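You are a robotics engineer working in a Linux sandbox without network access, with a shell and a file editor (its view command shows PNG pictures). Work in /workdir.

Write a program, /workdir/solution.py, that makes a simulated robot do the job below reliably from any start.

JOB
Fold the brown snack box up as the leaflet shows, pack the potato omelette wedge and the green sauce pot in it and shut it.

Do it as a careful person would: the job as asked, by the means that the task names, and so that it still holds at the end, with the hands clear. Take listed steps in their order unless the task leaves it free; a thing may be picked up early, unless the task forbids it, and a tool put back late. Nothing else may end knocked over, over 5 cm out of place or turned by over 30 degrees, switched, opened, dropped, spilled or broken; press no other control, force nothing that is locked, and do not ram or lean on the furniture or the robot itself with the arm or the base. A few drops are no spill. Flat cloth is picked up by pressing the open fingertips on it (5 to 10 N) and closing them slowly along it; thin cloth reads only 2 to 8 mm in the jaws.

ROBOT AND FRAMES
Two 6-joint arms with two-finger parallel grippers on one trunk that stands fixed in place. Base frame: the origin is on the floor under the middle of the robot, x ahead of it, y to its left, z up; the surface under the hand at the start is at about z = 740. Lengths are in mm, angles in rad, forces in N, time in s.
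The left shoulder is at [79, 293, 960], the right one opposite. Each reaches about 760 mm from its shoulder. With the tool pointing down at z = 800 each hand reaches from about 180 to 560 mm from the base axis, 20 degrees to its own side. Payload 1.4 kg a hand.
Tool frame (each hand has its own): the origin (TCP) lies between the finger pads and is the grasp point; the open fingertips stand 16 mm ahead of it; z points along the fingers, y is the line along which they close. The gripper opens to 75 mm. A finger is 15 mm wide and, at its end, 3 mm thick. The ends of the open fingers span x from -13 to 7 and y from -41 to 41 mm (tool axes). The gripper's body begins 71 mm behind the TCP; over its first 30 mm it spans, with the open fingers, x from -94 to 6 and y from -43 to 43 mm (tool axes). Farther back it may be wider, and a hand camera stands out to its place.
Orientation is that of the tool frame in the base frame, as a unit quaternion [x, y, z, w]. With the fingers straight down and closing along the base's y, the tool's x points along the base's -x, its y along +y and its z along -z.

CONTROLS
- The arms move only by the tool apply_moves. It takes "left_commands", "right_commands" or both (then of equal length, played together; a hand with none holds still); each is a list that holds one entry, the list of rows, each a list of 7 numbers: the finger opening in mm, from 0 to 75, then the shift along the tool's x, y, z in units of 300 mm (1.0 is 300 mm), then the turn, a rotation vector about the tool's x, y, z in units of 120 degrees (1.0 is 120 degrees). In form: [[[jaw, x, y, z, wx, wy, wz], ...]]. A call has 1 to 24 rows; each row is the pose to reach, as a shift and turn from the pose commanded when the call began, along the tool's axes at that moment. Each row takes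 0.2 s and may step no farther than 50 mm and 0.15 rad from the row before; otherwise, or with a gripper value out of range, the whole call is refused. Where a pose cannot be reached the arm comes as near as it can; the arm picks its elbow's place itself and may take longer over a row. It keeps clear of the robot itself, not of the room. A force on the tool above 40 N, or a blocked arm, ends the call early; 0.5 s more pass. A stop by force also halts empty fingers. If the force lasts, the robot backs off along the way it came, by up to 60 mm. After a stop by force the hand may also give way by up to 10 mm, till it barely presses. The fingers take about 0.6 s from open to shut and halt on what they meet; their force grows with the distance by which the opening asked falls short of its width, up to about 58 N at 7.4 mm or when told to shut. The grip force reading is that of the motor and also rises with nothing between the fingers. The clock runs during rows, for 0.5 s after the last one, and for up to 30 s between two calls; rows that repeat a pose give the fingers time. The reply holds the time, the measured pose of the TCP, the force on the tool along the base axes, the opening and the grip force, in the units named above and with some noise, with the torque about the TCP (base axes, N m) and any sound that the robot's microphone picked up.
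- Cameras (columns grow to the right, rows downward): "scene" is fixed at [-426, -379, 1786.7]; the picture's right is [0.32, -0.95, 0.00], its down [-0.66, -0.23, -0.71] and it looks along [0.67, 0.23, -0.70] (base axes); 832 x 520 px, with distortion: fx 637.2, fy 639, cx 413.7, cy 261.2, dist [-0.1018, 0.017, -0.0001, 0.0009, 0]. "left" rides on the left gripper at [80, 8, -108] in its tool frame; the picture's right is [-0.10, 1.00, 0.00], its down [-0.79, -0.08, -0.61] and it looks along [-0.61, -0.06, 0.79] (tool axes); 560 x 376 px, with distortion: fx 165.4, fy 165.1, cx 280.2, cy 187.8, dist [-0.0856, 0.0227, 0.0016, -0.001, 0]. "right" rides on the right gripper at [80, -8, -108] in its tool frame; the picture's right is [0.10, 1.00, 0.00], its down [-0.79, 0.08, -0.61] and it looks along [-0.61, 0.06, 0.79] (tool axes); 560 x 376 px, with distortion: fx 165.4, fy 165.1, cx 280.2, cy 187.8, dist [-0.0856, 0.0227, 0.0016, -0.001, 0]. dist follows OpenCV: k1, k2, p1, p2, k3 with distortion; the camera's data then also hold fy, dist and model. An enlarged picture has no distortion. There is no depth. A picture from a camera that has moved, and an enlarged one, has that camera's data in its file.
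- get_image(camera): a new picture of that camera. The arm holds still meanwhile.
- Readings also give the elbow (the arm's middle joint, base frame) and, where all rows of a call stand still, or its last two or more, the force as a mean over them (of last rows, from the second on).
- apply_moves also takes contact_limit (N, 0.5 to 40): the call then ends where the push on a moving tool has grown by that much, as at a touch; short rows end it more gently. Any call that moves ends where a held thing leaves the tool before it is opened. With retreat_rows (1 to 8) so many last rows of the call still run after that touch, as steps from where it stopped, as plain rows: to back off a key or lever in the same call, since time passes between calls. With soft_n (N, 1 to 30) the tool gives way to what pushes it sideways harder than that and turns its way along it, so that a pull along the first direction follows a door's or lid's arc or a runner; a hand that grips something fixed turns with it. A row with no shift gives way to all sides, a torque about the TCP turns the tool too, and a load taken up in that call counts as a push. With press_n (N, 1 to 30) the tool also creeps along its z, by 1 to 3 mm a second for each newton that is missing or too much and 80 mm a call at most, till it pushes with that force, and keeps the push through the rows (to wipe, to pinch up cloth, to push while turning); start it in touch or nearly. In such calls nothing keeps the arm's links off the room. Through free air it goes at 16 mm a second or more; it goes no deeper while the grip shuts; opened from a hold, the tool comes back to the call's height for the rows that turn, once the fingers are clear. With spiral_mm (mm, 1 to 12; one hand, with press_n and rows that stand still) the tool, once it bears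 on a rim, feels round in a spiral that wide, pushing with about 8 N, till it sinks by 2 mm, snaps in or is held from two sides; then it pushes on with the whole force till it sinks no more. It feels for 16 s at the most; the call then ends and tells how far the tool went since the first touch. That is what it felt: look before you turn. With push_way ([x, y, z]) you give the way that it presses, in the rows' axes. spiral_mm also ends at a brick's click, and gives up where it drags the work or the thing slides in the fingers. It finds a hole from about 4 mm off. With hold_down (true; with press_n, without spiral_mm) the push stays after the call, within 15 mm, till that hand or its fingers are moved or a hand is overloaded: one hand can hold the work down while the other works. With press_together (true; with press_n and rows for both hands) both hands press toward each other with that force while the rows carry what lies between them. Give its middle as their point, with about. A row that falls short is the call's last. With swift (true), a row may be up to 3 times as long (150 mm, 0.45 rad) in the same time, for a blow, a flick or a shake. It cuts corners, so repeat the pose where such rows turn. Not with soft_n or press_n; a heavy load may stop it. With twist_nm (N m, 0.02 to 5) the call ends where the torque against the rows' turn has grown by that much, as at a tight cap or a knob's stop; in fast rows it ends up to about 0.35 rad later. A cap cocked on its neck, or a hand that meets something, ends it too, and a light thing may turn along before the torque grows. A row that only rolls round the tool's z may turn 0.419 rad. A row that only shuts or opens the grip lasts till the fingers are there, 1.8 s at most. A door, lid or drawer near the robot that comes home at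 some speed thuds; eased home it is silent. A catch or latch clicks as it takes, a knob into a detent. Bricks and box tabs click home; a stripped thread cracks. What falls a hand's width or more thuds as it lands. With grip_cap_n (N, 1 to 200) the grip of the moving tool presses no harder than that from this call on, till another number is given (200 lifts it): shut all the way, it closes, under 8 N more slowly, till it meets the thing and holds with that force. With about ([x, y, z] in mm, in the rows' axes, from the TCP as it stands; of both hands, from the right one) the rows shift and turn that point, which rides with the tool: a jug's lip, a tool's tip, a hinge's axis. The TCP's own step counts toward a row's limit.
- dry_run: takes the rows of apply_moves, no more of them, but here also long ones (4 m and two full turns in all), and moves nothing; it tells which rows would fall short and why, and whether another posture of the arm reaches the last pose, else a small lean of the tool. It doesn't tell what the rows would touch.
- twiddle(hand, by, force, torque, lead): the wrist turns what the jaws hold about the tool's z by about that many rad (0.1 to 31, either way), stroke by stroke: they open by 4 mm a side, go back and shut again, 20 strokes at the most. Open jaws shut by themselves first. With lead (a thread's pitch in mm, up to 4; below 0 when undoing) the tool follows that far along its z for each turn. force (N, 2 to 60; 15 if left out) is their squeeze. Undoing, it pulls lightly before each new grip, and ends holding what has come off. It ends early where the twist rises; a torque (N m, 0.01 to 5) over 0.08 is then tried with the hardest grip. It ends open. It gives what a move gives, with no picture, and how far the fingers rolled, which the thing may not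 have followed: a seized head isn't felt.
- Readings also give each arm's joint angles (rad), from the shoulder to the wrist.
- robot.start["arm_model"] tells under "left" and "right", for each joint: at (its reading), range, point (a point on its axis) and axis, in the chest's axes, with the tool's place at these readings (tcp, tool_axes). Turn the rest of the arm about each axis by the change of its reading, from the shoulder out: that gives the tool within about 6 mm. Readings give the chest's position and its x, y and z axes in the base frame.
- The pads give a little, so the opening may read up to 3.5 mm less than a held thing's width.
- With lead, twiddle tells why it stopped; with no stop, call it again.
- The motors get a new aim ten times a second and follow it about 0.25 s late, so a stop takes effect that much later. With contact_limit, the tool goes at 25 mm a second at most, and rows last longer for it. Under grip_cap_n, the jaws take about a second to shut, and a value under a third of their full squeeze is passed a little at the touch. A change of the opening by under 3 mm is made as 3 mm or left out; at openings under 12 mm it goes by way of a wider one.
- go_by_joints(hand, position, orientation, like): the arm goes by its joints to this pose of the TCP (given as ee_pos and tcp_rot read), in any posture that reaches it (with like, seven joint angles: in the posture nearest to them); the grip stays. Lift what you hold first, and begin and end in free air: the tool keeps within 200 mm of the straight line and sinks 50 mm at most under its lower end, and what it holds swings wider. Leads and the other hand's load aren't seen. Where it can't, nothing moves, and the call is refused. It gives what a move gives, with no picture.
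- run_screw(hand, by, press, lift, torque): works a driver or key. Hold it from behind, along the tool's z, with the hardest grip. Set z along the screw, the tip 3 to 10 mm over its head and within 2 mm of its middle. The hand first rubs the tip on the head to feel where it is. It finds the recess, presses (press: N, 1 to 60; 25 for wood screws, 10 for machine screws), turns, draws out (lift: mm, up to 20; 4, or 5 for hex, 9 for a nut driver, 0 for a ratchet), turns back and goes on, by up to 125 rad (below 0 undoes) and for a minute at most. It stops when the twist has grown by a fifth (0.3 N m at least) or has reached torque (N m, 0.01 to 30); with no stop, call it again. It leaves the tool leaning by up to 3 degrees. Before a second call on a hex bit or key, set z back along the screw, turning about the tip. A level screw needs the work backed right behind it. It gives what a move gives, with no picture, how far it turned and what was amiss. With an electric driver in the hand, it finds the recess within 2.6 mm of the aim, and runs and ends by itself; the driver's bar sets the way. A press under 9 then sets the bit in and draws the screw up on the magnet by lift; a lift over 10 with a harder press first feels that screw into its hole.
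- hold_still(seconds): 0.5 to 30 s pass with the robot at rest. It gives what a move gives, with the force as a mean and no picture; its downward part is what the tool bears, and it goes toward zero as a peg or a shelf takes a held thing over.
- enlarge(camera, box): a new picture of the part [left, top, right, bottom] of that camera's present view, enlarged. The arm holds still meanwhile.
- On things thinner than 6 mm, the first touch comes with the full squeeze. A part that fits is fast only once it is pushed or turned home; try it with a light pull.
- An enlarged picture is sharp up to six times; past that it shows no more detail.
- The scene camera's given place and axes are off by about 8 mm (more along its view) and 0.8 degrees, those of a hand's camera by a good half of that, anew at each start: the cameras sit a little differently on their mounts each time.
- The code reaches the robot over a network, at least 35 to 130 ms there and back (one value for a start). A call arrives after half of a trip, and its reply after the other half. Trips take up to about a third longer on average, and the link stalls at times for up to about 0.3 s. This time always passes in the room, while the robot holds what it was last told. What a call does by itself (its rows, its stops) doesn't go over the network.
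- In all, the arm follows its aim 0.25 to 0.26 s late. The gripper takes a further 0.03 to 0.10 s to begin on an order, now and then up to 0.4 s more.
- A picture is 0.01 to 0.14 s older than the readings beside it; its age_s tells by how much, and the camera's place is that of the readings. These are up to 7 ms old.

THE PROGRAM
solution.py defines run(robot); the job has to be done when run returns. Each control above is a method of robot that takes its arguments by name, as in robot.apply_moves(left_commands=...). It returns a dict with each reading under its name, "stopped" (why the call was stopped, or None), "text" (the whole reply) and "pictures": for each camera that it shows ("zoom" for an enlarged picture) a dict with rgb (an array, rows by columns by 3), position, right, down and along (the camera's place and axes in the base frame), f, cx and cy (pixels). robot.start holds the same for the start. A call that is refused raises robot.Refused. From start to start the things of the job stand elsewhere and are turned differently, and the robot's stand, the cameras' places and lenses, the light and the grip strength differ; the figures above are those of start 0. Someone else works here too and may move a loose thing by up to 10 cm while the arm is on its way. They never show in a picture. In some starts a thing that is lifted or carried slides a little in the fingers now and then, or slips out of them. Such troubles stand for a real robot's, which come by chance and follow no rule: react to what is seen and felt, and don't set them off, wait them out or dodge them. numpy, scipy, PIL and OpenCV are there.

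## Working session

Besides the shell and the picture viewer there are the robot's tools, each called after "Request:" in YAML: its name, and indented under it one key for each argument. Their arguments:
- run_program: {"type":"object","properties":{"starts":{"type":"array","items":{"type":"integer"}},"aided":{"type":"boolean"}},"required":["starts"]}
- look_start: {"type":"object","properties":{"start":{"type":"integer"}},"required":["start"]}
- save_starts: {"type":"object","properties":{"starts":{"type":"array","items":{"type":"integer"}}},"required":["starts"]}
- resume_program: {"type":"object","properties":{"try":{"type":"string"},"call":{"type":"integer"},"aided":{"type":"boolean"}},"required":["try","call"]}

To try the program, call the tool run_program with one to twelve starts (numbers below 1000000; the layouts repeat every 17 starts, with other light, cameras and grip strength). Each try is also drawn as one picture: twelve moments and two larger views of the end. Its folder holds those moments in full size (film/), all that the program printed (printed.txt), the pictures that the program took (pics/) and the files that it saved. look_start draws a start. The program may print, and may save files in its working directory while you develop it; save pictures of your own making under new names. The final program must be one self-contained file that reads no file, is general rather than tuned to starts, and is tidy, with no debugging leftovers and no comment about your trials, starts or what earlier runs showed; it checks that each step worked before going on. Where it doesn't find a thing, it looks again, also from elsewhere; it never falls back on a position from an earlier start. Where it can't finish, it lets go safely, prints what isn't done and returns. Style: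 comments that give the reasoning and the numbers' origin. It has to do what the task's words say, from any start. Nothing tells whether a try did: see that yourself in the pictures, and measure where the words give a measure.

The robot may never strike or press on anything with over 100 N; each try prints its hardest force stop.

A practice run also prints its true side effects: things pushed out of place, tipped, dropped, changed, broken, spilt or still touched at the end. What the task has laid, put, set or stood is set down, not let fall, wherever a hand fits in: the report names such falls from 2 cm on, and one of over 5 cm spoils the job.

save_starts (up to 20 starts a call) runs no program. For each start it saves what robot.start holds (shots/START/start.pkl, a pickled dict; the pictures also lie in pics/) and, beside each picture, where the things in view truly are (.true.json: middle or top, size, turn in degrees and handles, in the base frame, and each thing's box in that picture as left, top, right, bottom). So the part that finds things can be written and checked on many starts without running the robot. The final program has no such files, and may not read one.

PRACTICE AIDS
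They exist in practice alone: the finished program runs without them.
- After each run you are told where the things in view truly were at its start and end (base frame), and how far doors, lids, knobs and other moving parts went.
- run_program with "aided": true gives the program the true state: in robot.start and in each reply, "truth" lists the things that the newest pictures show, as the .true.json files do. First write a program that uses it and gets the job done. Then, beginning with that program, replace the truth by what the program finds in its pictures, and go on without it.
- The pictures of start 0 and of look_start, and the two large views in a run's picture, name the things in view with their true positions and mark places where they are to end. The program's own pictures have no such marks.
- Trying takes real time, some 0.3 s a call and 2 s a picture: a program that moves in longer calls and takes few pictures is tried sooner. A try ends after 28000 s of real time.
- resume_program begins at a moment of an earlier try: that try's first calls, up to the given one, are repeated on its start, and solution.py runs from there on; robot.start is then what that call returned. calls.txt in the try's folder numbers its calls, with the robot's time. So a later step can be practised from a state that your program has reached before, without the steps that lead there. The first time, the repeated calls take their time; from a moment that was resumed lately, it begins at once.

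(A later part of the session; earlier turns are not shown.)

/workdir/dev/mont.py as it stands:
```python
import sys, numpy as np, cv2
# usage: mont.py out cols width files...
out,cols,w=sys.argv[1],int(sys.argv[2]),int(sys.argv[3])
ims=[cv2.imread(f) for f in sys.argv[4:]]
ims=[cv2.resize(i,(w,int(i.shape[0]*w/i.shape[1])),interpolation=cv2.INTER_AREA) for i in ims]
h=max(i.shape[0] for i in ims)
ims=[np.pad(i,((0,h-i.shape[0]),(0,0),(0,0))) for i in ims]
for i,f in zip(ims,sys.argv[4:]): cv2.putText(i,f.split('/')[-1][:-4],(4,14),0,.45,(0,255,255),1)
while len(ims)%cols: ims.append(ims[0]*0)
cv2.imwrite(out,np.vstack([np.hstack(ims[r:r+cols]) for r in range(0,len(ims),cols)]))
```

View /workdir/pics/m.png

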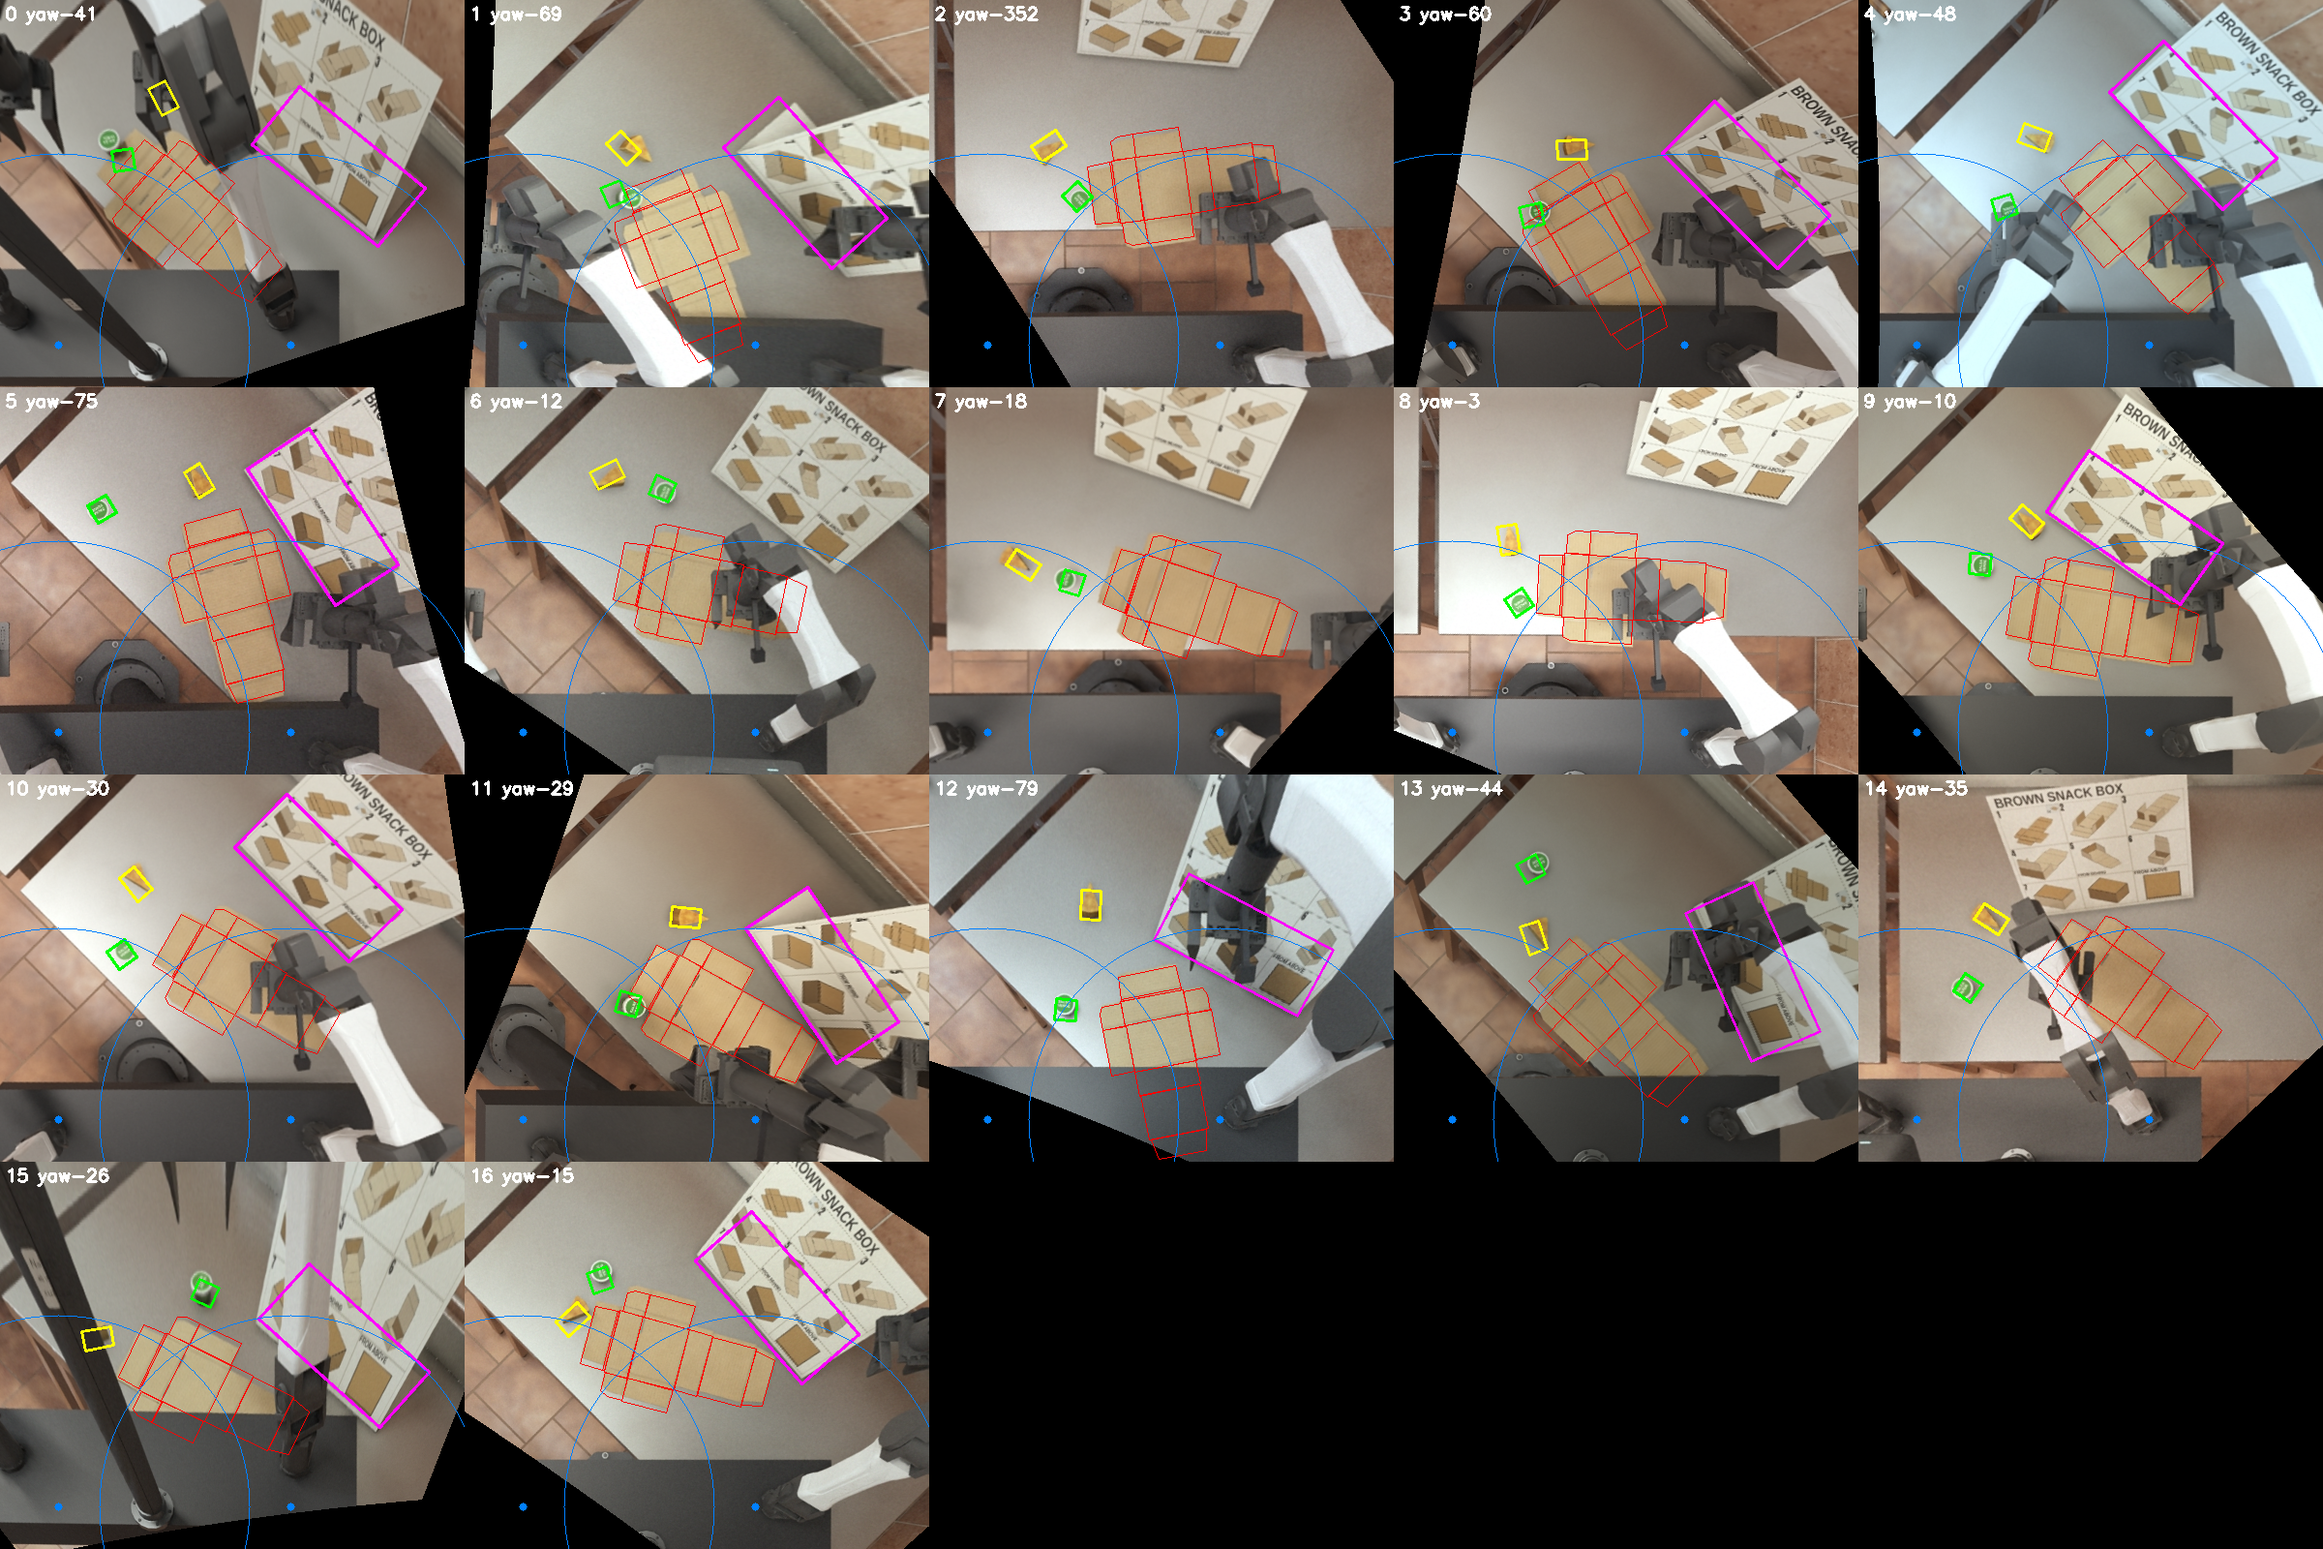

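```bash
cd /workdir/dev; python mont.py ../pics/m2.png 4 440 ../shots/0/pics/000_{left,right}.png ../shots/2/pics/000_{left,right}.png $(ls ../runs/012_start16/pics/*left.png | sed -n '3,6p') ../shots/{0,12,15,11}/pics/000_scene.png
```

```text
(no output)
```

View /workdir/pics/m2.png

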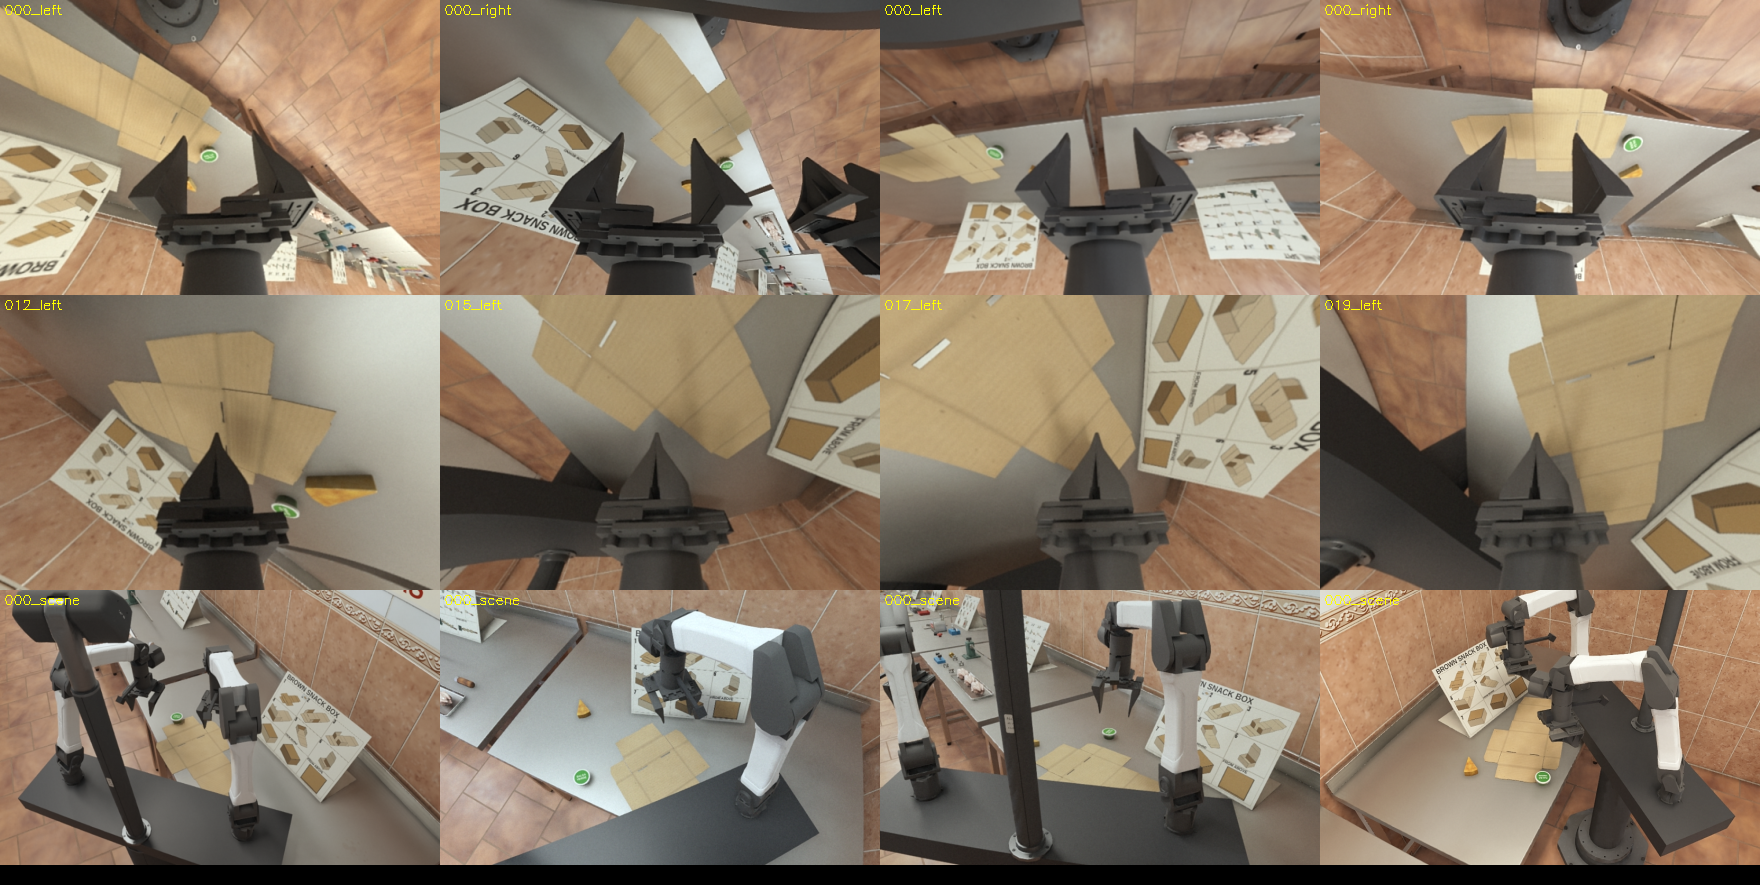

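```bash
cd /workdir/runs; cut -c1-190 033_start16/printed.txt | sed 's/ box .*//' ; echo ----; cut -c1-200 036_start16/printed.txt | sed 's/ear+.*flap=[0-9]*//'; cat 012_start16/pics/006_zoom.json; python -c "import black" ; python -c "import pyflakes"; python --version
```

```text
wall+ right z[0.0, 0.4, -0.9] x[-1.0, 0.0, 0.0] p[ 39. -15.  21.] hold z[0.0, 0.0, -1.0] x[0.5, 0.9, 0.0] p[-25.  95.   2.] [34. 20. 28.] {}
t293  r p [ 78. -17.  44.] err [-11.  -2.  -4.] jaw 0 G 41 | flap=17 inner=12 wall+=102 wall-=13
t295  r p [ 36. -20.  24.] err [-3. -5.  3.] jaw 0 G 41 | ear+=-20 flap=17 inner=12 wall+=154 wall-=13
ear+=-25 flap=17 inner=12 wall+=94 wall-=13
wall- right z[0.0, 0.2, -1.0] x[-0.0, -1.0, -0.2] p[-38. -15.  20.] hold z[-0.0, -0.5, -0.9] x[-0.0, -0.9, 0.5] p[25. 95.  4.] [ 3. 13.  1.] {'trunk': 3}
t331  r p [-96. -16.  53.] err [-1. -1.  5.] jaw 0 G 41 | ear+=-25 flap=17 inner=12 wall+=94 wall-=76
t334  r p [-38. -15.  25.] err [ 1. -0.  5.] jaw 0 G 41 | ear+=-25 ear-=-12 flap=17 inner=12 wall+=94 wall-=149
ear+=-25 ear-=-12 flap=17 inner=12 wall+=94 wall-=90
ear+ left z[0.3, -0.5, -0.8] x[-0.1, -0.9, 0.5] p[57. 25. 26.] hold z[-0.0, 0.6, -0.8] x[-0.0, -0.8, -0.6] p[ 81. -42.   5.] [15. 19. 36.] {}
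[46. 46. 30.  0.  0.  0.]
t356 grip r p [ 82. -44.   5.] err [ 1. -2. -0.] jaw 1 G 59 | ear+=-25 ear-=-12 flap=17 inner=12 wall+=88 wall-=90
t364  l p [ 63. 100.  20.] err [-7. -1. -6.] jaw 0 G 46 | ear+=36 ear-=-12 flap=17 inner=12 wall+=88 wall-=90
t366  l p [36. 61. 25.] err [-4. -5. -1.] jaw 0 G 46 | ear+=95 ear-=-12 flap=17 inner=12 wall+=88 wall-=90
t368  l p [62. 23. 31.] err [ 4. -2.  5.] jaw 0 G 46 | ear+=154 ear-=-12 flap=17 inner=12 wall+=88 wall-=90
ear+=92 ear-=-12 flap=17 inner=12 wall+=88 wall-=90
ear- left z[-0.0, -0.6, -0.8] x[-0.9, -0.4, 0.3] p[-55.  27.  26.] hold z[0.0, 0.5, -0.9] x[0.0, -0.9, -0.5] p[-81. -42.   4.] [17. 22. 36.] {}
[26. 26. 12.  0.  0.  0.]
t390 grip r p [-83. -45.   4.] err [-2. -3.  0.] jaw 1 G 60 | ear+=92 ear-=-12 flap=17 inner=12 wall+=88 wall-=88
t397  l p [-55.  93.  27.] err [ 3. -2.  2.] jaw 0 G 46 | ear+=92 ear-=45 flap=17 inner=12 wall+=88 wall-=88
t399  l p [-40.  53.  28.] err [-1. -4.  2.] jaw 0 G 46 | ear+=92 ear-=106 flap=17 inner=12 wall+=88 wall-=88
t401  l p [-63.  24.  23.] err [-8. -2. -2.] jaw 0 G 46 | ear+=92 ear-=162 flap=17 inner=12 wall+=88 wall-=88
ear+=92 ear-=96 flap=17 inner=12 wall+=88 wall-=88
front left z[0.3, 0.0, -0.9] x[-0.9, 0.0, -0.3] p[ 0. 67. 30.] hold z[0.0, 0.6, -0.8] x[-0.0, -0.8, -0.6] p[ -0. -45.   5.] [ 7. 20. 26.] {'table': 15, 'wedge': 7}
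t428 under l p [ -2. 182.   3.] err [-2. -0. -1.] jaw 0 G 46 | ear+=92 ear-=96 flap=17 inner=12 wall+=88 wall-=88
t429  l p [ -1. 170.  29.] err [-1. -1. -2.] jaw 0 G 46 | ear+=92 ear-=96 flap=17 front=6 inner=22 top=6 wall+=88 wall-=88
t431  l p [ -2. 154.  60.] err [-2. -2. -1.] jaw 30 G 0 | ear+=92 ear-=96 flap=17 front=28 inner=26 top=9 wall+=88 wall-=88
t432  l p [ -1. 128.  78.] err [-1. -4.  0.] jaw 52 G 0 | ear+=92 ear-=96 flap=17 front=51 inner=25 top=9 wall+=88 wall-=88
t433  l p [-4. 91. 86.] err [-4. -3. -2.] jaw 52 G 0 | ear+=92 ear-=96 flap=17 front=74 inner=24 top=8 wall+=88 wall-=88
t434  l p [-5. 65. 85.] err [-5. -3. -3.] jaw 52 G 0 | ear+=92 ear-=96 flap=17 front=90 inner=23 top=7 wall+=88 wall-=88
t435  l p [-4. 61. 87.] err [-4. -1.  1.] jaw 52 G 0 | ear+=92 ear-=96 flap=17 front=90 inner=30 top=12 wall+=88 wall-=88
t436  l p [-3. 58. 85.] err [-3. -4.  3.] jaw 52 G 0 | ear+=92 ear-=96 flap=17 front=90 inner=38 top=15 wall+=88 wall-=88
t438  l p [-0. 57. 80.] err [-0. -5.  4.] jaw 52 G 0 | ear+=92 ear-=96 flap=17 front=90 inner=53 top=16 wall+=88 wall-=88
t438  l p [ 0. 56. 67.] err [ 0. -5.  4.] jaw 52 G 0 | ear+=92 ear-=96 flap=17 front=90 inner=77 top=15 wall+=88 wall-=88
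t440  l p [-1. 62. 52.] err [-1. -1.  1.] jaw 49 G 0 | ear+=89 ear-=90 flap=17 front=86 inner=110 top=15 wall+=88 wall-=88
t441  l p [ 0. 61. 41.] err [ 0. -3.  2.] jaw 41 G 0 | ear+=90 ear-=90 flap=17 front=89 inner=129 top=13 wall+=89 wall-=89
t442  l p [ 1. 60. 35.] err [ 1. -7.  5.] jaw 28 G 1 | ear+=90 ear-=90 flap=17 front=90 inner=139 top=16 wall+=90 wall-=90
t443 closing l p [ 1. 57. 35.] err [ 1. -3.  4.] jaw 13 G 5 | ear+=90 ear-=90 flap=17 front=90 inner=134 top=31 wall+=90 wall-=90
t445 shut l p [ 1. 59. 35.] err [ 1. -0.  4.] jaw 5 G 22 | ear+=90 ear-=90 flap=17 front=90 inner=127 top=53 wall+=90 wall-=90
t454 alone l p [ 1. 59. 35.] err [ 1. -1.  4.] jaw 6 G 23 | ear+=90 ear-=90 flap=17 front=90 inner=126 top=54 wall+=90 wall-=90
t456 hard l p [ 1. 59. 35.] err [ 1. -1.  4.] jaw 5 G 60 | ear+=90 ear-=90 flap=17 front=90 inner=126 top=54 wall+=90 wall-=90
----
[ 0.5 -0.2 -0.8]
t471 moved l p [-26.  59.  35.] err [ 9. -1.  5.] jaw 5 G 26 | back=-1 ear-=90 flap=17 front=90 inner=126 top=53 wall+=90 wall-=90 box 393 -63 741 160 t0
ridge right z [-0.17, 0.34, -0.93] x [-0.0, -0.94, -0.34] {'reach': 27, 'table': 86, 'room': 99, 'trunk': 99, 'pot': 99, 'wedge': 99, 'box': 73, 'rival': 21}
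t477 touch r p [64. 58. 69.] err [-0. -0.  2.] jaw 0 G 43 | back=-1 ear-=90 flap=17 front=90 inner=126 top=54 wall+=90 wall-=90 box 393 -63 741 160 t0
t479 light l p [-27.  59.  35.] err [ 8. -1.  5.] jaw 6 G 9 | back=-1 ear-=90 flap=17 front=90 inner=125 top=54 wall+=90 wall-=90 box 392 -62 741 160 t0
t480 F4 r p [62. 55. 61.] err [-2. -3. -6.] jaw 0 G 43 | back=-1 ear-=90 flap=17 front=90 inner=125 top=55 wall+=90 wall-=90 box 392 -62 741 160 t0
t482 F8 r p [62. 55. 60.] err [-2. -3. -7.] jaw 0 G 43 | ear-=90 flap=17 front=90 inner=125 top=55 wall+=90 wall-=90 box 392 -62 741 160 t0
t483 F12 r p [61. 54. 59.] err [-3. -4. -8.] jaw 0 G 43 | ear-=90 flap=17 front=90 inner=124 top=55 wall+=90 wall-=90 box 391 -62 741 160 t0
t484 F16 r p [61. 54. 58.] err [-3. -4. -9.] jaw 0 G 43 | ear-=90 flap=17 front=90 inner=124 top=55 wall+=90 wall-=90 box 391 -62 741 160 t0
t486 F20 r p [61. 53. 57.] err [ -3.  -5. -10.] jaw 0 G 43 | ear-=90 flap=17 front=90 inner=124 top=56 wall+=90 wall-=90 box 391 -62 741 160 t0
t487 F24 r p [61. 52. 54.] err [ -3.  -6. -13.] jaw 0 G 43 | ear-=90 flap=17 front=90 inner=88 top=92 wall+=90 wall-=90 box 391 -62 741 160 t0 heard: click, click
t488 F28 r p [59. 51. 51.] err [ -5.  -7. -16.] jaw 0 G 43 | ear-=90 flap=17 front=90 inner=87 top=93 wall+=90 wall-=90 box 391 -62 741 160 t0
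t490 F32 r p [59. 49. 47.] err [ -5.  -9. -20.] jaw 0 G 43 | ear-=90 flap=17 front=90 inner=84 top=96 wall+=90 wall-=90 box 391 -62 741 160 t0
t492 loose l p [-30.  60.  33.] err [ 5. -1.  3.] jaw 9 G 0 | ear-=90 flap=17 front=90 inner=84 top=96 wall+=90 wall-=90 box 391 -62 741 160 t0
t494 F24 r p [60. 51. 52.] err [ -4.  -7. -15.] jaw 0 G 43 | ear-=90 flap=17 front=90 inner=84 top=96 wall+=90 wall-=90 box 391 -62 741 160 t0
t495 F28 r p [60. 51. 51.] err [ -4.  -7. -16.] jaw 0 G 43 | ear-=90 flap=17 front=90 inner=84 top=96 wall+=90 wall-=90 box 391 -62 741 160 t0
t497 F32 r p [58. 49. 47.] err [ -6.  -9. -20.] jaw 0 G 43 | ear-=90 flap=17 front=90 inner=84 top=96 wall+=90 wall-=90 box 391 -62 741 160 t0
t499 tight l p [-32.  60.  32.] err [ 3. -1.  2.] jaw 6 G 24 | ear-=90 flap=17 front=90 inner=84 top=96 wall+=90 wall-=90 box 391 -62 741 160 t0
t500 up r p [ 63.  58. 104.] err [-1. -0. -3.] jaw 0 G 43 | ear-=90 flap=17 front=90 inner=84 top=96 wall+=90 wall-=90 box 391 -62 741 160 t0
t503 off l p [-36.  61.  89.] err [-1.  1. -1.] jaw 40 G 0 | ear-=90 flap=17 front=90 inner=84 top=95 wall+=90 wall-=90 box 391 -62 741 160 t0
{"position": [170.3, 488.5, 1107.6], "right": [0.0967, 0.9953, -0.0048], "down": [0.7917, -0.074, 0.6065], "along": [0.6033, -0.0624, -0.7951], "f": 496.8, "cx": 280.1, "cy": 181.3, "age_s": 0.099}Python 3.13.15Traceback (most recent call last):
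  File "<string>", line 1, in <module>
    import black
ModuleNotFoundError: No module named 'black'
Traceback (most recent call last):
  File "<string>", line 1, in <module>
    import pyflakes
ModuleNotFoundError: No module named 'pyflakes'
```

```bash
cd /workdir/runs; for r in 037 038 039; do echo "-- $r"; cut -c1-230 ${r}_start16/printed.txt | sed -E 's/(ear|wall)[+-]=[-0-9]+ //g; s/(front|inner|top)=[0-9]+ //g'; done
```

```text
-- 037
flap right z[-0.1, 0.2, -1.0] x[-1.0, -0.0, 0.1] p[   0. -205.   14.] hold z[-0.1, -0.2, -1.0] x[-0.2, -0.9, 0.3] p[ -25. -100.    3.] [27. 17. 24.] {}
t526  r p [  -2. -243.   44.] err [-2.  5.  4.] jaw 0 G 44 | flap=89 box 391 -62 741 160 t0
t529  r p [   2. -201.   12.] err [ 2.  4. -2.] jaw 0 G 43 | flap=163 box 391 -62 741 160 t0
flap=98 box 391 -62 741 160 t0
raise right z[0.0, 0.6, -0.8] x[-0.9, 0.4, 0.3] p[  0. -50. 102.] hold z[-0.0, -0.6, -0.8] x[0.0, 0.8, -0.6] p[0. 0. 5.] [23.  1. 23.] {}
lift right z [0.0, -0.57, -0.82] x [-1.0, 0.0, 0.0] {'reach': 52, 'table': 50, 'room': 87, 'trunk': 99, 'pot': 99, 'wedge': 99, 'box': 58, 'rival': 56}
t562 grip r p [  -3. -237.   29.] err [-3. -0. -1.] jaw 15 G 0 | flap=98 box 391 -62 741 160 t0
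t564 up r p [  -4. -207.   97.] err [-4.  1. -1.] jaw 2 G 10 | back=20 flap=99 lid=6 box 391 -62 741 160 t0
t567 free r p [  -0. -198.  122.] err [-0.  1.  0.] jaw 30 G 0 | back=14 flap=98 lid=6 box 391 -62 741 160 t0
raise right z [0.0, 0.59, -0.81] x [-0.87, 0.4, 0.29] {'reach': 126, 'table': 48, 'room': 56, 'trunk': 51, 'pot': 99, 'wedge': 99, 'box': 36, 'rival': 23}
t576  r p [  -3. -225.   44.] err [-3. -2. -3.] jaw 0 G 46 | back=16 flap=98 lid=6 box 391 -62 741 160 t0
t578  r p [  -3. -198.   91.] err [-3. -1. -2.] jaw 0 G 46 | back=32 flap=98 lid=9 box 391 -62 741 160 t0
t580  r p [  -0. -147.  123.] err [-0. -0.  3.] jaw 0 G 46 | back=52 flap=98 lid=9 box 391 -62 741 160 t0
t581  r p [  -1. -100.  120.] err [-1. -3. -2.] jaw 0 G 46 | back=70 flap=98 lid=10 box 391 -62 741 160 t0
t583  r p [ -2. -55.  99.] err [-2. -5. -3.] jaw 0 G 47 | back=91 flap=98 lid=11 box 391 -62 741 160 t0
t595 off r p [  -0. -207.  152.] err [-0.  0.  2.] jaw 0 G 46 | back=91 flap=97 lid=11 box 391 -62 741 160 t0
stop left z [0.0, -0.5, -0.87] x [-1.0, 0.0, 0.0] {'reach': -32, 'table': 43, 'room': 99, 'trunk': 99, 'pot': 99, 'wedge': 99, 'box': 99, 'rival': 99}
TIGHT travel left {'table': 90, 'room': 0, 'trunk': -73, 'pot': 99, 'wedge': 99, 'box': 36, 'rival': 99}
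STOP None ["left hand out of reach, approached as far as the arm can: row 15 (row 15: the arm would meet the robot's body; short by 16.0 mm and 0.105 rad)"]
Traceback (most recent call last):
  File "solution.py", line 452, in run
    g.travel('left',shift(T[i],g.way([0,30,60])),0); g.go({'left':[shift(T[i],g.way([0,20,0])),T[i]]},step=10)
                                                     ~~~~^^^^^^^^^^^^^^^^^^^^^^^^^^^^^^^^^^^^^^^^^^^^^^^^^^^^^
  File "solution.py", line 91, in go
    if e>25: raise RuntimeError(f'UNREACH {h} {w[0][:3,3]} {round(e)} {q.round(2).tolist()}')
             ^^^^^^^^^^^^^^^^^^^^^^^^^^^^^^^^^^^^^^^^^^^^^^^^^^^^^^^^^^^^^^^^^^^^^^^^^^^^^^^^
RuntimeError: UNREACH left [235.4 279.  765. ] 31 [-0.33, -0.8, 3.05, 0.34, 1.41, 1.26]
-- 038
raise right z[-0.1, 0.2, -1.0] x[-0.0, -1.0, -0.2] p[   0. -101.  148.] hold z[0.7, 0.0, -0.7] x[-0.7, 0.0, -0.7] p[-35.  60.  30.] [31. -2.  5.] {}
lift right z [-0.0, -0.38, -0.93] x [-1.0, -0.0, 0.0] {'reach': 86, 'table': 50, 'room': 87, 'trunk': 99, 'pot': 99, 'wedge': 99, 'box': 58, 'rival': 99}
t565 grip r p [  -3. -238.   28.] err [-3. -1. -2.] jaw 9 G 0 | flap=98 box 390 -62 741 160 t0
t568 up r p [  -2. -214.  100.] err [-2. -0. -1.] jaw 1 G 18 | back=20 flap=86 lid=5 box 390 -62 742 160 t1
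t570 free r p [   1. -211.  126.] err [ 1. -1.  0.] jaw 30 G 0 | back=15 flap=89 lid=5 box 390 -62 741 160 t0
raise right z [0.0, 0.59, -0.81] x [-0.87, 0.4, 0.29] {'reach': 126, 'table': 48, 'room': 56, 'trunk': 50, 'pot': 99, 'wedge': 99, 'box': 36, 'rival': 71}
t582  r p [ -1. -99. 119.] err [-1. -2. -2.] jaw 0 G 46 | back=68 flap=89 lid=11 box 392 -60 741 161 t0
t584  r p [ -2. -75. 112.] err [-2. -1. -0.] jaw 0 G 46 | back=79 flap=89 lid=11 box 392 -60 741 161 t0
t585  r p [ -3. -66. 106.] err [-3. -2. -2.] jaw 0 G 45 | back=84 flap=89 lid=11 box 392 -60 741 161 t0
t586  r p [ -3. -59. 103.] err [-3. -2. -2.] jaw 0 G 46 | back=87 flap=89 lid=11 box 392 -60 741 161 t0
t587  r p [ -3. -52. 100.] err [-3. -2. -3.] jaw 0 G 45 | back=91 flap=89 lid=11 box 392 -60 741 161 t0
t589 off r p [  -0. -100.  121.] err [-0. -0. -1.] jaw 0 G 45 | back=91 flap=89 lid=11 box 392 -60 741 161 t0
hook right z [-0.1, 0.18, -0.98] x [-0.01, -0.98, -0.18] {'reach': 23, 'table': 163, 'room': 99, 'trunk': 99, 'pot': 99, 'wedge': 99, 'box': 36, 'rival': 5}
t598  r p [  1.  28. 141.] err [ 1.  0. -1.] jaw 0 G 46 | back=91 flap=89 lid=11 box 392 -60 741 161 t0
t600  r p [  0. -26. 163.] err [ 0. -1. -2.] jaw 0 G 45 | back=75 flap=86 lid=9 box 392 -60 741 161 t0
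t601  r p [  0. -70. 164.] err [ 0.  0. -1.] jaw 0 G 46 | back=62 flap=86 lid=7 box 392 -60 741 161 t0
t603  r p [   0. -106.  153.] err [ 0.  1. -1.] jaw 0 G 45 | back=51 flap=90 lid=7 box 392 -60 741 161 t0
t610 let go r p [  0. -13. 225.] err [ 0. -0. -0.] jaw 0 G 46 | back=51 flap=90 lid=7 box 391 -60 741 161 t0
t616 done r p [  1. -13. 225.] err [ 0. -0. -0.] jaw 0 G 45 | back=51 flap=90 lid=7 box 391 -60 741 161 t0
pot left z [0.49, -0.49, -0.72] x [-0.51, 0.51, -0.69] {'reach': 113, 'table': 21, 'room': 99, 'trunk': 99, 'wedge': 99, 'box': -1, 'rival': 99}
12.8 [ 42.  -10.    1.6]
t629 grip l p [199. 235.   5.] err [-1. -2. -2.] jaw 51 G 8 | back=51 flap=90 lid=7 box 391 -60 741 161 t0
t631 lifted l p [196. 239. 110.] err [-4.  2. -8.] jaw 51 G 8 | back=51 flap=90 lid=7 box 391 -60 741 161 t0
t639 down l p [ 48. -20.   7.] err [-3. -0. -2.] jaw 51 G 8 | back=51 flap=90 lid=7 box 391 -59 741 161 t0
t642 left l p [ 53. -19. 106.] err [ 1.  1. -4.] jaw 61 G 0 | back=51 flap=90 lid=7 box 396 -56 741 160 t0
{'wedge': array([ 61. , 262.7,  12. ]), 'pot': array([ 36.9, -13.2,  14. ])}
wedge left z [0.26, -0.0, -0.97] x [-0.97, 0.0, -0.26] {'reach': 64, 'table': 28, 'room': 99, 'trunk': 99, 'pot': 25, 'box': 20, 'rival': 97}
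14.25 [-35.   -8.    1.6]
t651 grip l p [ 70. 256.   4.] err [-1. -1. -1.] jaw 41 G 6 | back=51 flap=90 lid=7 box 396 -56 741 160 t0
t654 lifted l p [ 70. 260. 116.] err [-1.  3.  0.] jaw 41 G 6 | back=51 flap=90 lid=7 box 396 -56 741 160 t0
t660 down l p [-36.  -8.  12.] err [-3. -0.  6.] jaw 40 G 2 | back=51 flap=90 lid=7 box 396 -56 741 160 t0
t664 left l p [-33.  -6. 105.] err [ 0.  2. -2.] jaw 51 G 0 | back=51 flap=90 lid=7 box 396 -56 741 160 t0
{'pot': array([ 37.1, -13.1,  14. ]), 'wedge': array([-43. ,  -9.3,  34. ])}
tuck left z [-0.0, -0.72, -0.69] x [-0.0, -0.69, 0.72] {'reach': 75, 'table': 32, 'room': 99, 'trunk': 99, 'box': 18}
shut right z [0.1, 0.18, -0.98] x [-0.99, 0.01, -0.1] {'reach': 124, 'table': 84, 'room': 99, 'trunk': 99, 'box': 11, 'rival': 25}
[0. 0. 0. 0. 0. 0. 0. 0. 0.] 11.253671299792288
t678 0 r p [  0. -59. 153.] err [ 0.  4. -0.] jaw 0 G 45 | back=51 flap=90 lid=7 box 395 -57 741 160 t0
t680 25 r p [  0. -22. 135.] err [0. 7. 1.] jaw 0 G 46 | back=51 flap=90 lid=7 box 395 -57 741 160 t0
t681 52 r p [ -1.  -6. 102.] err [-1.  4. -1.] jaw 0 G 46 | back=51 flap=90 lid=7 box 395 -57 741 160 t0
t684 tuck l p [-2. 44. 93.] err [-2.  0. -2.] jaw 0 G 46 | back=51 flap=90 lid=7 box 395 -57 741 160 t0
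t686 62 r p [-0. -0. 92.] err [-0.  4. -2.] jaw 0 G 46 | back=51 flap=90 lid=7 box 395 -57 741 160 t0
t687 73 r p [-1.  2. 80.] err [-1.  1. -2.] jaw 0 G 46 | back=51 flap=90 lid=7 box 395 -57 741 160 t0
t689 out l p [ -0.  98. 112.] err [-0.  0. -1.] jaw 0 G 46 | back=51 flap=90 lid=7 box 395 -57 741 160 t0
t694 down r p [-4. -0. 58.] err [-4. -4. -5.] jaw 0 G 45 | back=51 flap=90 lid=7 box 395 -57 741 160 t0
t695 F3 r p [-5. -3. 53.] err [ -5.  -7. -11.] jaw 0 G 46 | back=51 flap=90 lid=7 box 395 -57 741 160 t0
t696 F6 r p [ -7. -10.  46.] err [ -7. -14. -18.] jaw 0 G 46 | back=51 flap=90 lid=7 box 395 -57 741 160 t0
t698 F10 r p [-12. -22.  33.] err [-12. -26. -30.] jaw 0 G 46 | back=51 flap=90 lid=7 box 395 -57 741 160 t0
t699 F14 r p [-16. -30.  27.] err [-16. -34. -36.] jaw 0 G 46 | back=51 flap=90 lid=7 box 395 -57 741 160 t0
t701 up r p [ -3.  -7. 162.] err [ 2. -2. -1.] jaw 0 G 46 | back=51 flap=90 lid=7 box 395 -57 741 160 t0
t707 later r p [ -3.  -7. 162.] err [ 2. -2. -1.] jaw 0 G 46 | back=51 flap=90 lid=7 box 395 -57 741 160 t0
-- 039
wedge left z [0.25, -0.07, -0.97] x [-0.93, 0.25, -0.26] {'reach': 62, 'table': 28, 'room': 99, 'trunk': 99, 'pot': 17, 'box': 22, 'rival': 98}
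14.25 [-30.   -8.    1.6]
t652 grip l p [ 71. 256.   6.] err [-0. -1.  0.] jaw 42 G 7 | back=51 flap=90 lid=7 box 396 -56 741 160 t0
t655 lifted l p [ 71. 258. 113.] err [-0.  1. -2.] jaw 42 G 6 | back=51 flap=90 lid=7 box 396 -56 741 160 t0
t661 down l p [-31. -10.   7.] err [-3. -1.  1.] jaw 42 G 7 | back=51 flap=90 lid=7 box 396 -56 741 160 t0
t664 left l p [-27.  -7. 105.] err [ 1.  1. -2.] jaw 52 G 0 | back=51 flap=90 lid=7 box 396 -56 741 160 t0
{'pot': array([ 37. , -13.2,  14. ]), 'wedge': array([-43.7,  -2.1,  14. ])}
tuck left z [-0.0, -0.72, -0.69] x [-0.0, -0.69, 0.72] {'reach': 78, 'table': 34, 'room': 99, 'trunk': 99, 'box': 10}
shut right z [0.36, 0.62, -0.69] x [-0.87, 0.5, -0.0] {'reach': 61, 'table': 77, 'room': 58, 'trunk': 66, 'box': 33, 'rival': 45}
[0. 0. 0. 0. 0. 0. 0. 0. 0. 0.] 32.5896531995415
t683 (91, 9.8, 95) r p [ -0. -48. 157.] err [-0. -1. -0.] jaw 0 G 46 | back=91 flap=90 lid=7 box 395 -57 742 160 t1
t685 (91, 28, 80) r p [ -1. -27. 132.] err [-1. -2. -3.] jaw 0 G 46 | back=91 flap=90 lid=25 box 396 -57 743 160 t2
t686 (91, 46, 65) r p [  1. -13. 112.] err [1. 3. 3.] jaw 0 G 46 | back=91 flap=90 lid=43 box 396 -56 741 160 t0
t689 tuck l p [ -1.  53. 111.] err [-1.  0. -4.] jaw 0 G 45 | back=91 flap=93 lid=43 box 396 -56 741 160 t0
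t690 (91, 53, 65) r p [  1.  -8. 106.] err [1. 2. 3.] jaw 0 G 46 | back=91 flap=106 lid=50 box 396 -56 741 160 t0
t690  l p [-1. 50. 94.] err [-1.  1. -1.] jaw 0 G 46 | back=91 flap=106 lid=50 box 396 -56 741 160 t0
t692 (91, 60, 65) r p [  0.  -3. 100.] err [0. 2. 3.] jaw 0 G 46 | back=91 flap=112 lid=56 box 396 -56 741 160 t0
t692  l p [-0. 50. 80.] err [-0.  1. -1.] jaw 0 G 45 | back=91 flap=112 lid=56 box 396 -56 741 160 t0
t693 (91, 67, 65) r p [ 1.  1. 93.] err [1. 2. 3.] jaw 0 G 45 | back=91 flap=111 lid=63 box 396 -56 741 160 t0
t693  l p [-2. 53. 71.] err [-2.  1. -1.] jaw 0 G 46 | back=91 flap=111 lid=63 box 396 -56 741 160 t0
t694 (91, 74, 65) r p [ 1.  4. 85.] err [1. 3. 3.] jaw 0 G 46 | back=91 flap=104 lid=69 box 397 -56 741 160 t0
t694  l p [-0. 57. 71.] err [-0.  2. -1.] jaw 0 G 46 | back=91 flap=104 lid=69 box 397 -56 741 160 t0
t696 out l p [ -1.  99. 111.] err [-1.  1. -2.] jaw 0 G 45 | back=91 flap=104 lid=69 box 397 -56 741 160 t0
t700 down r p [ 1.  7. 68.] err [1. 3. 4.] jaw 0 G 46 | back=91 flap=98 lid=84 box 397 -56 741 160 t0
t702 F2 r p [ 0.  6. 65.] err [0. 2. 1.] jaw 0 G 45 | back=91 flap=98 lid=86 box 397 -56 741 160 t0
t703 F4 r p [-0.  4. 62.] err [-0. -0. -2.] jaw 0 G 46 | back=91 flap=98 lid=88 box 397 -56 741 160 t0
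t705 F7 r p [-3. -0. 57.] err [-3. -5. -7.] jaw 0 G 46 | back=91 flap=98 lid=92 box 397 -56 741 160 t0
t707 up r p [-19. -31. 157.] err [ 1. -1.  1.] jaw 0 G 45 | back=91 flap=98 lid=92 box 397 -56 741 160 t0
t712 later r p [-19. -31. 157.] err [ 1. -1.  1.] jaw 0 G 45 | back=91 flap=98 lid=92 box 397 -56 741 160 t0
```

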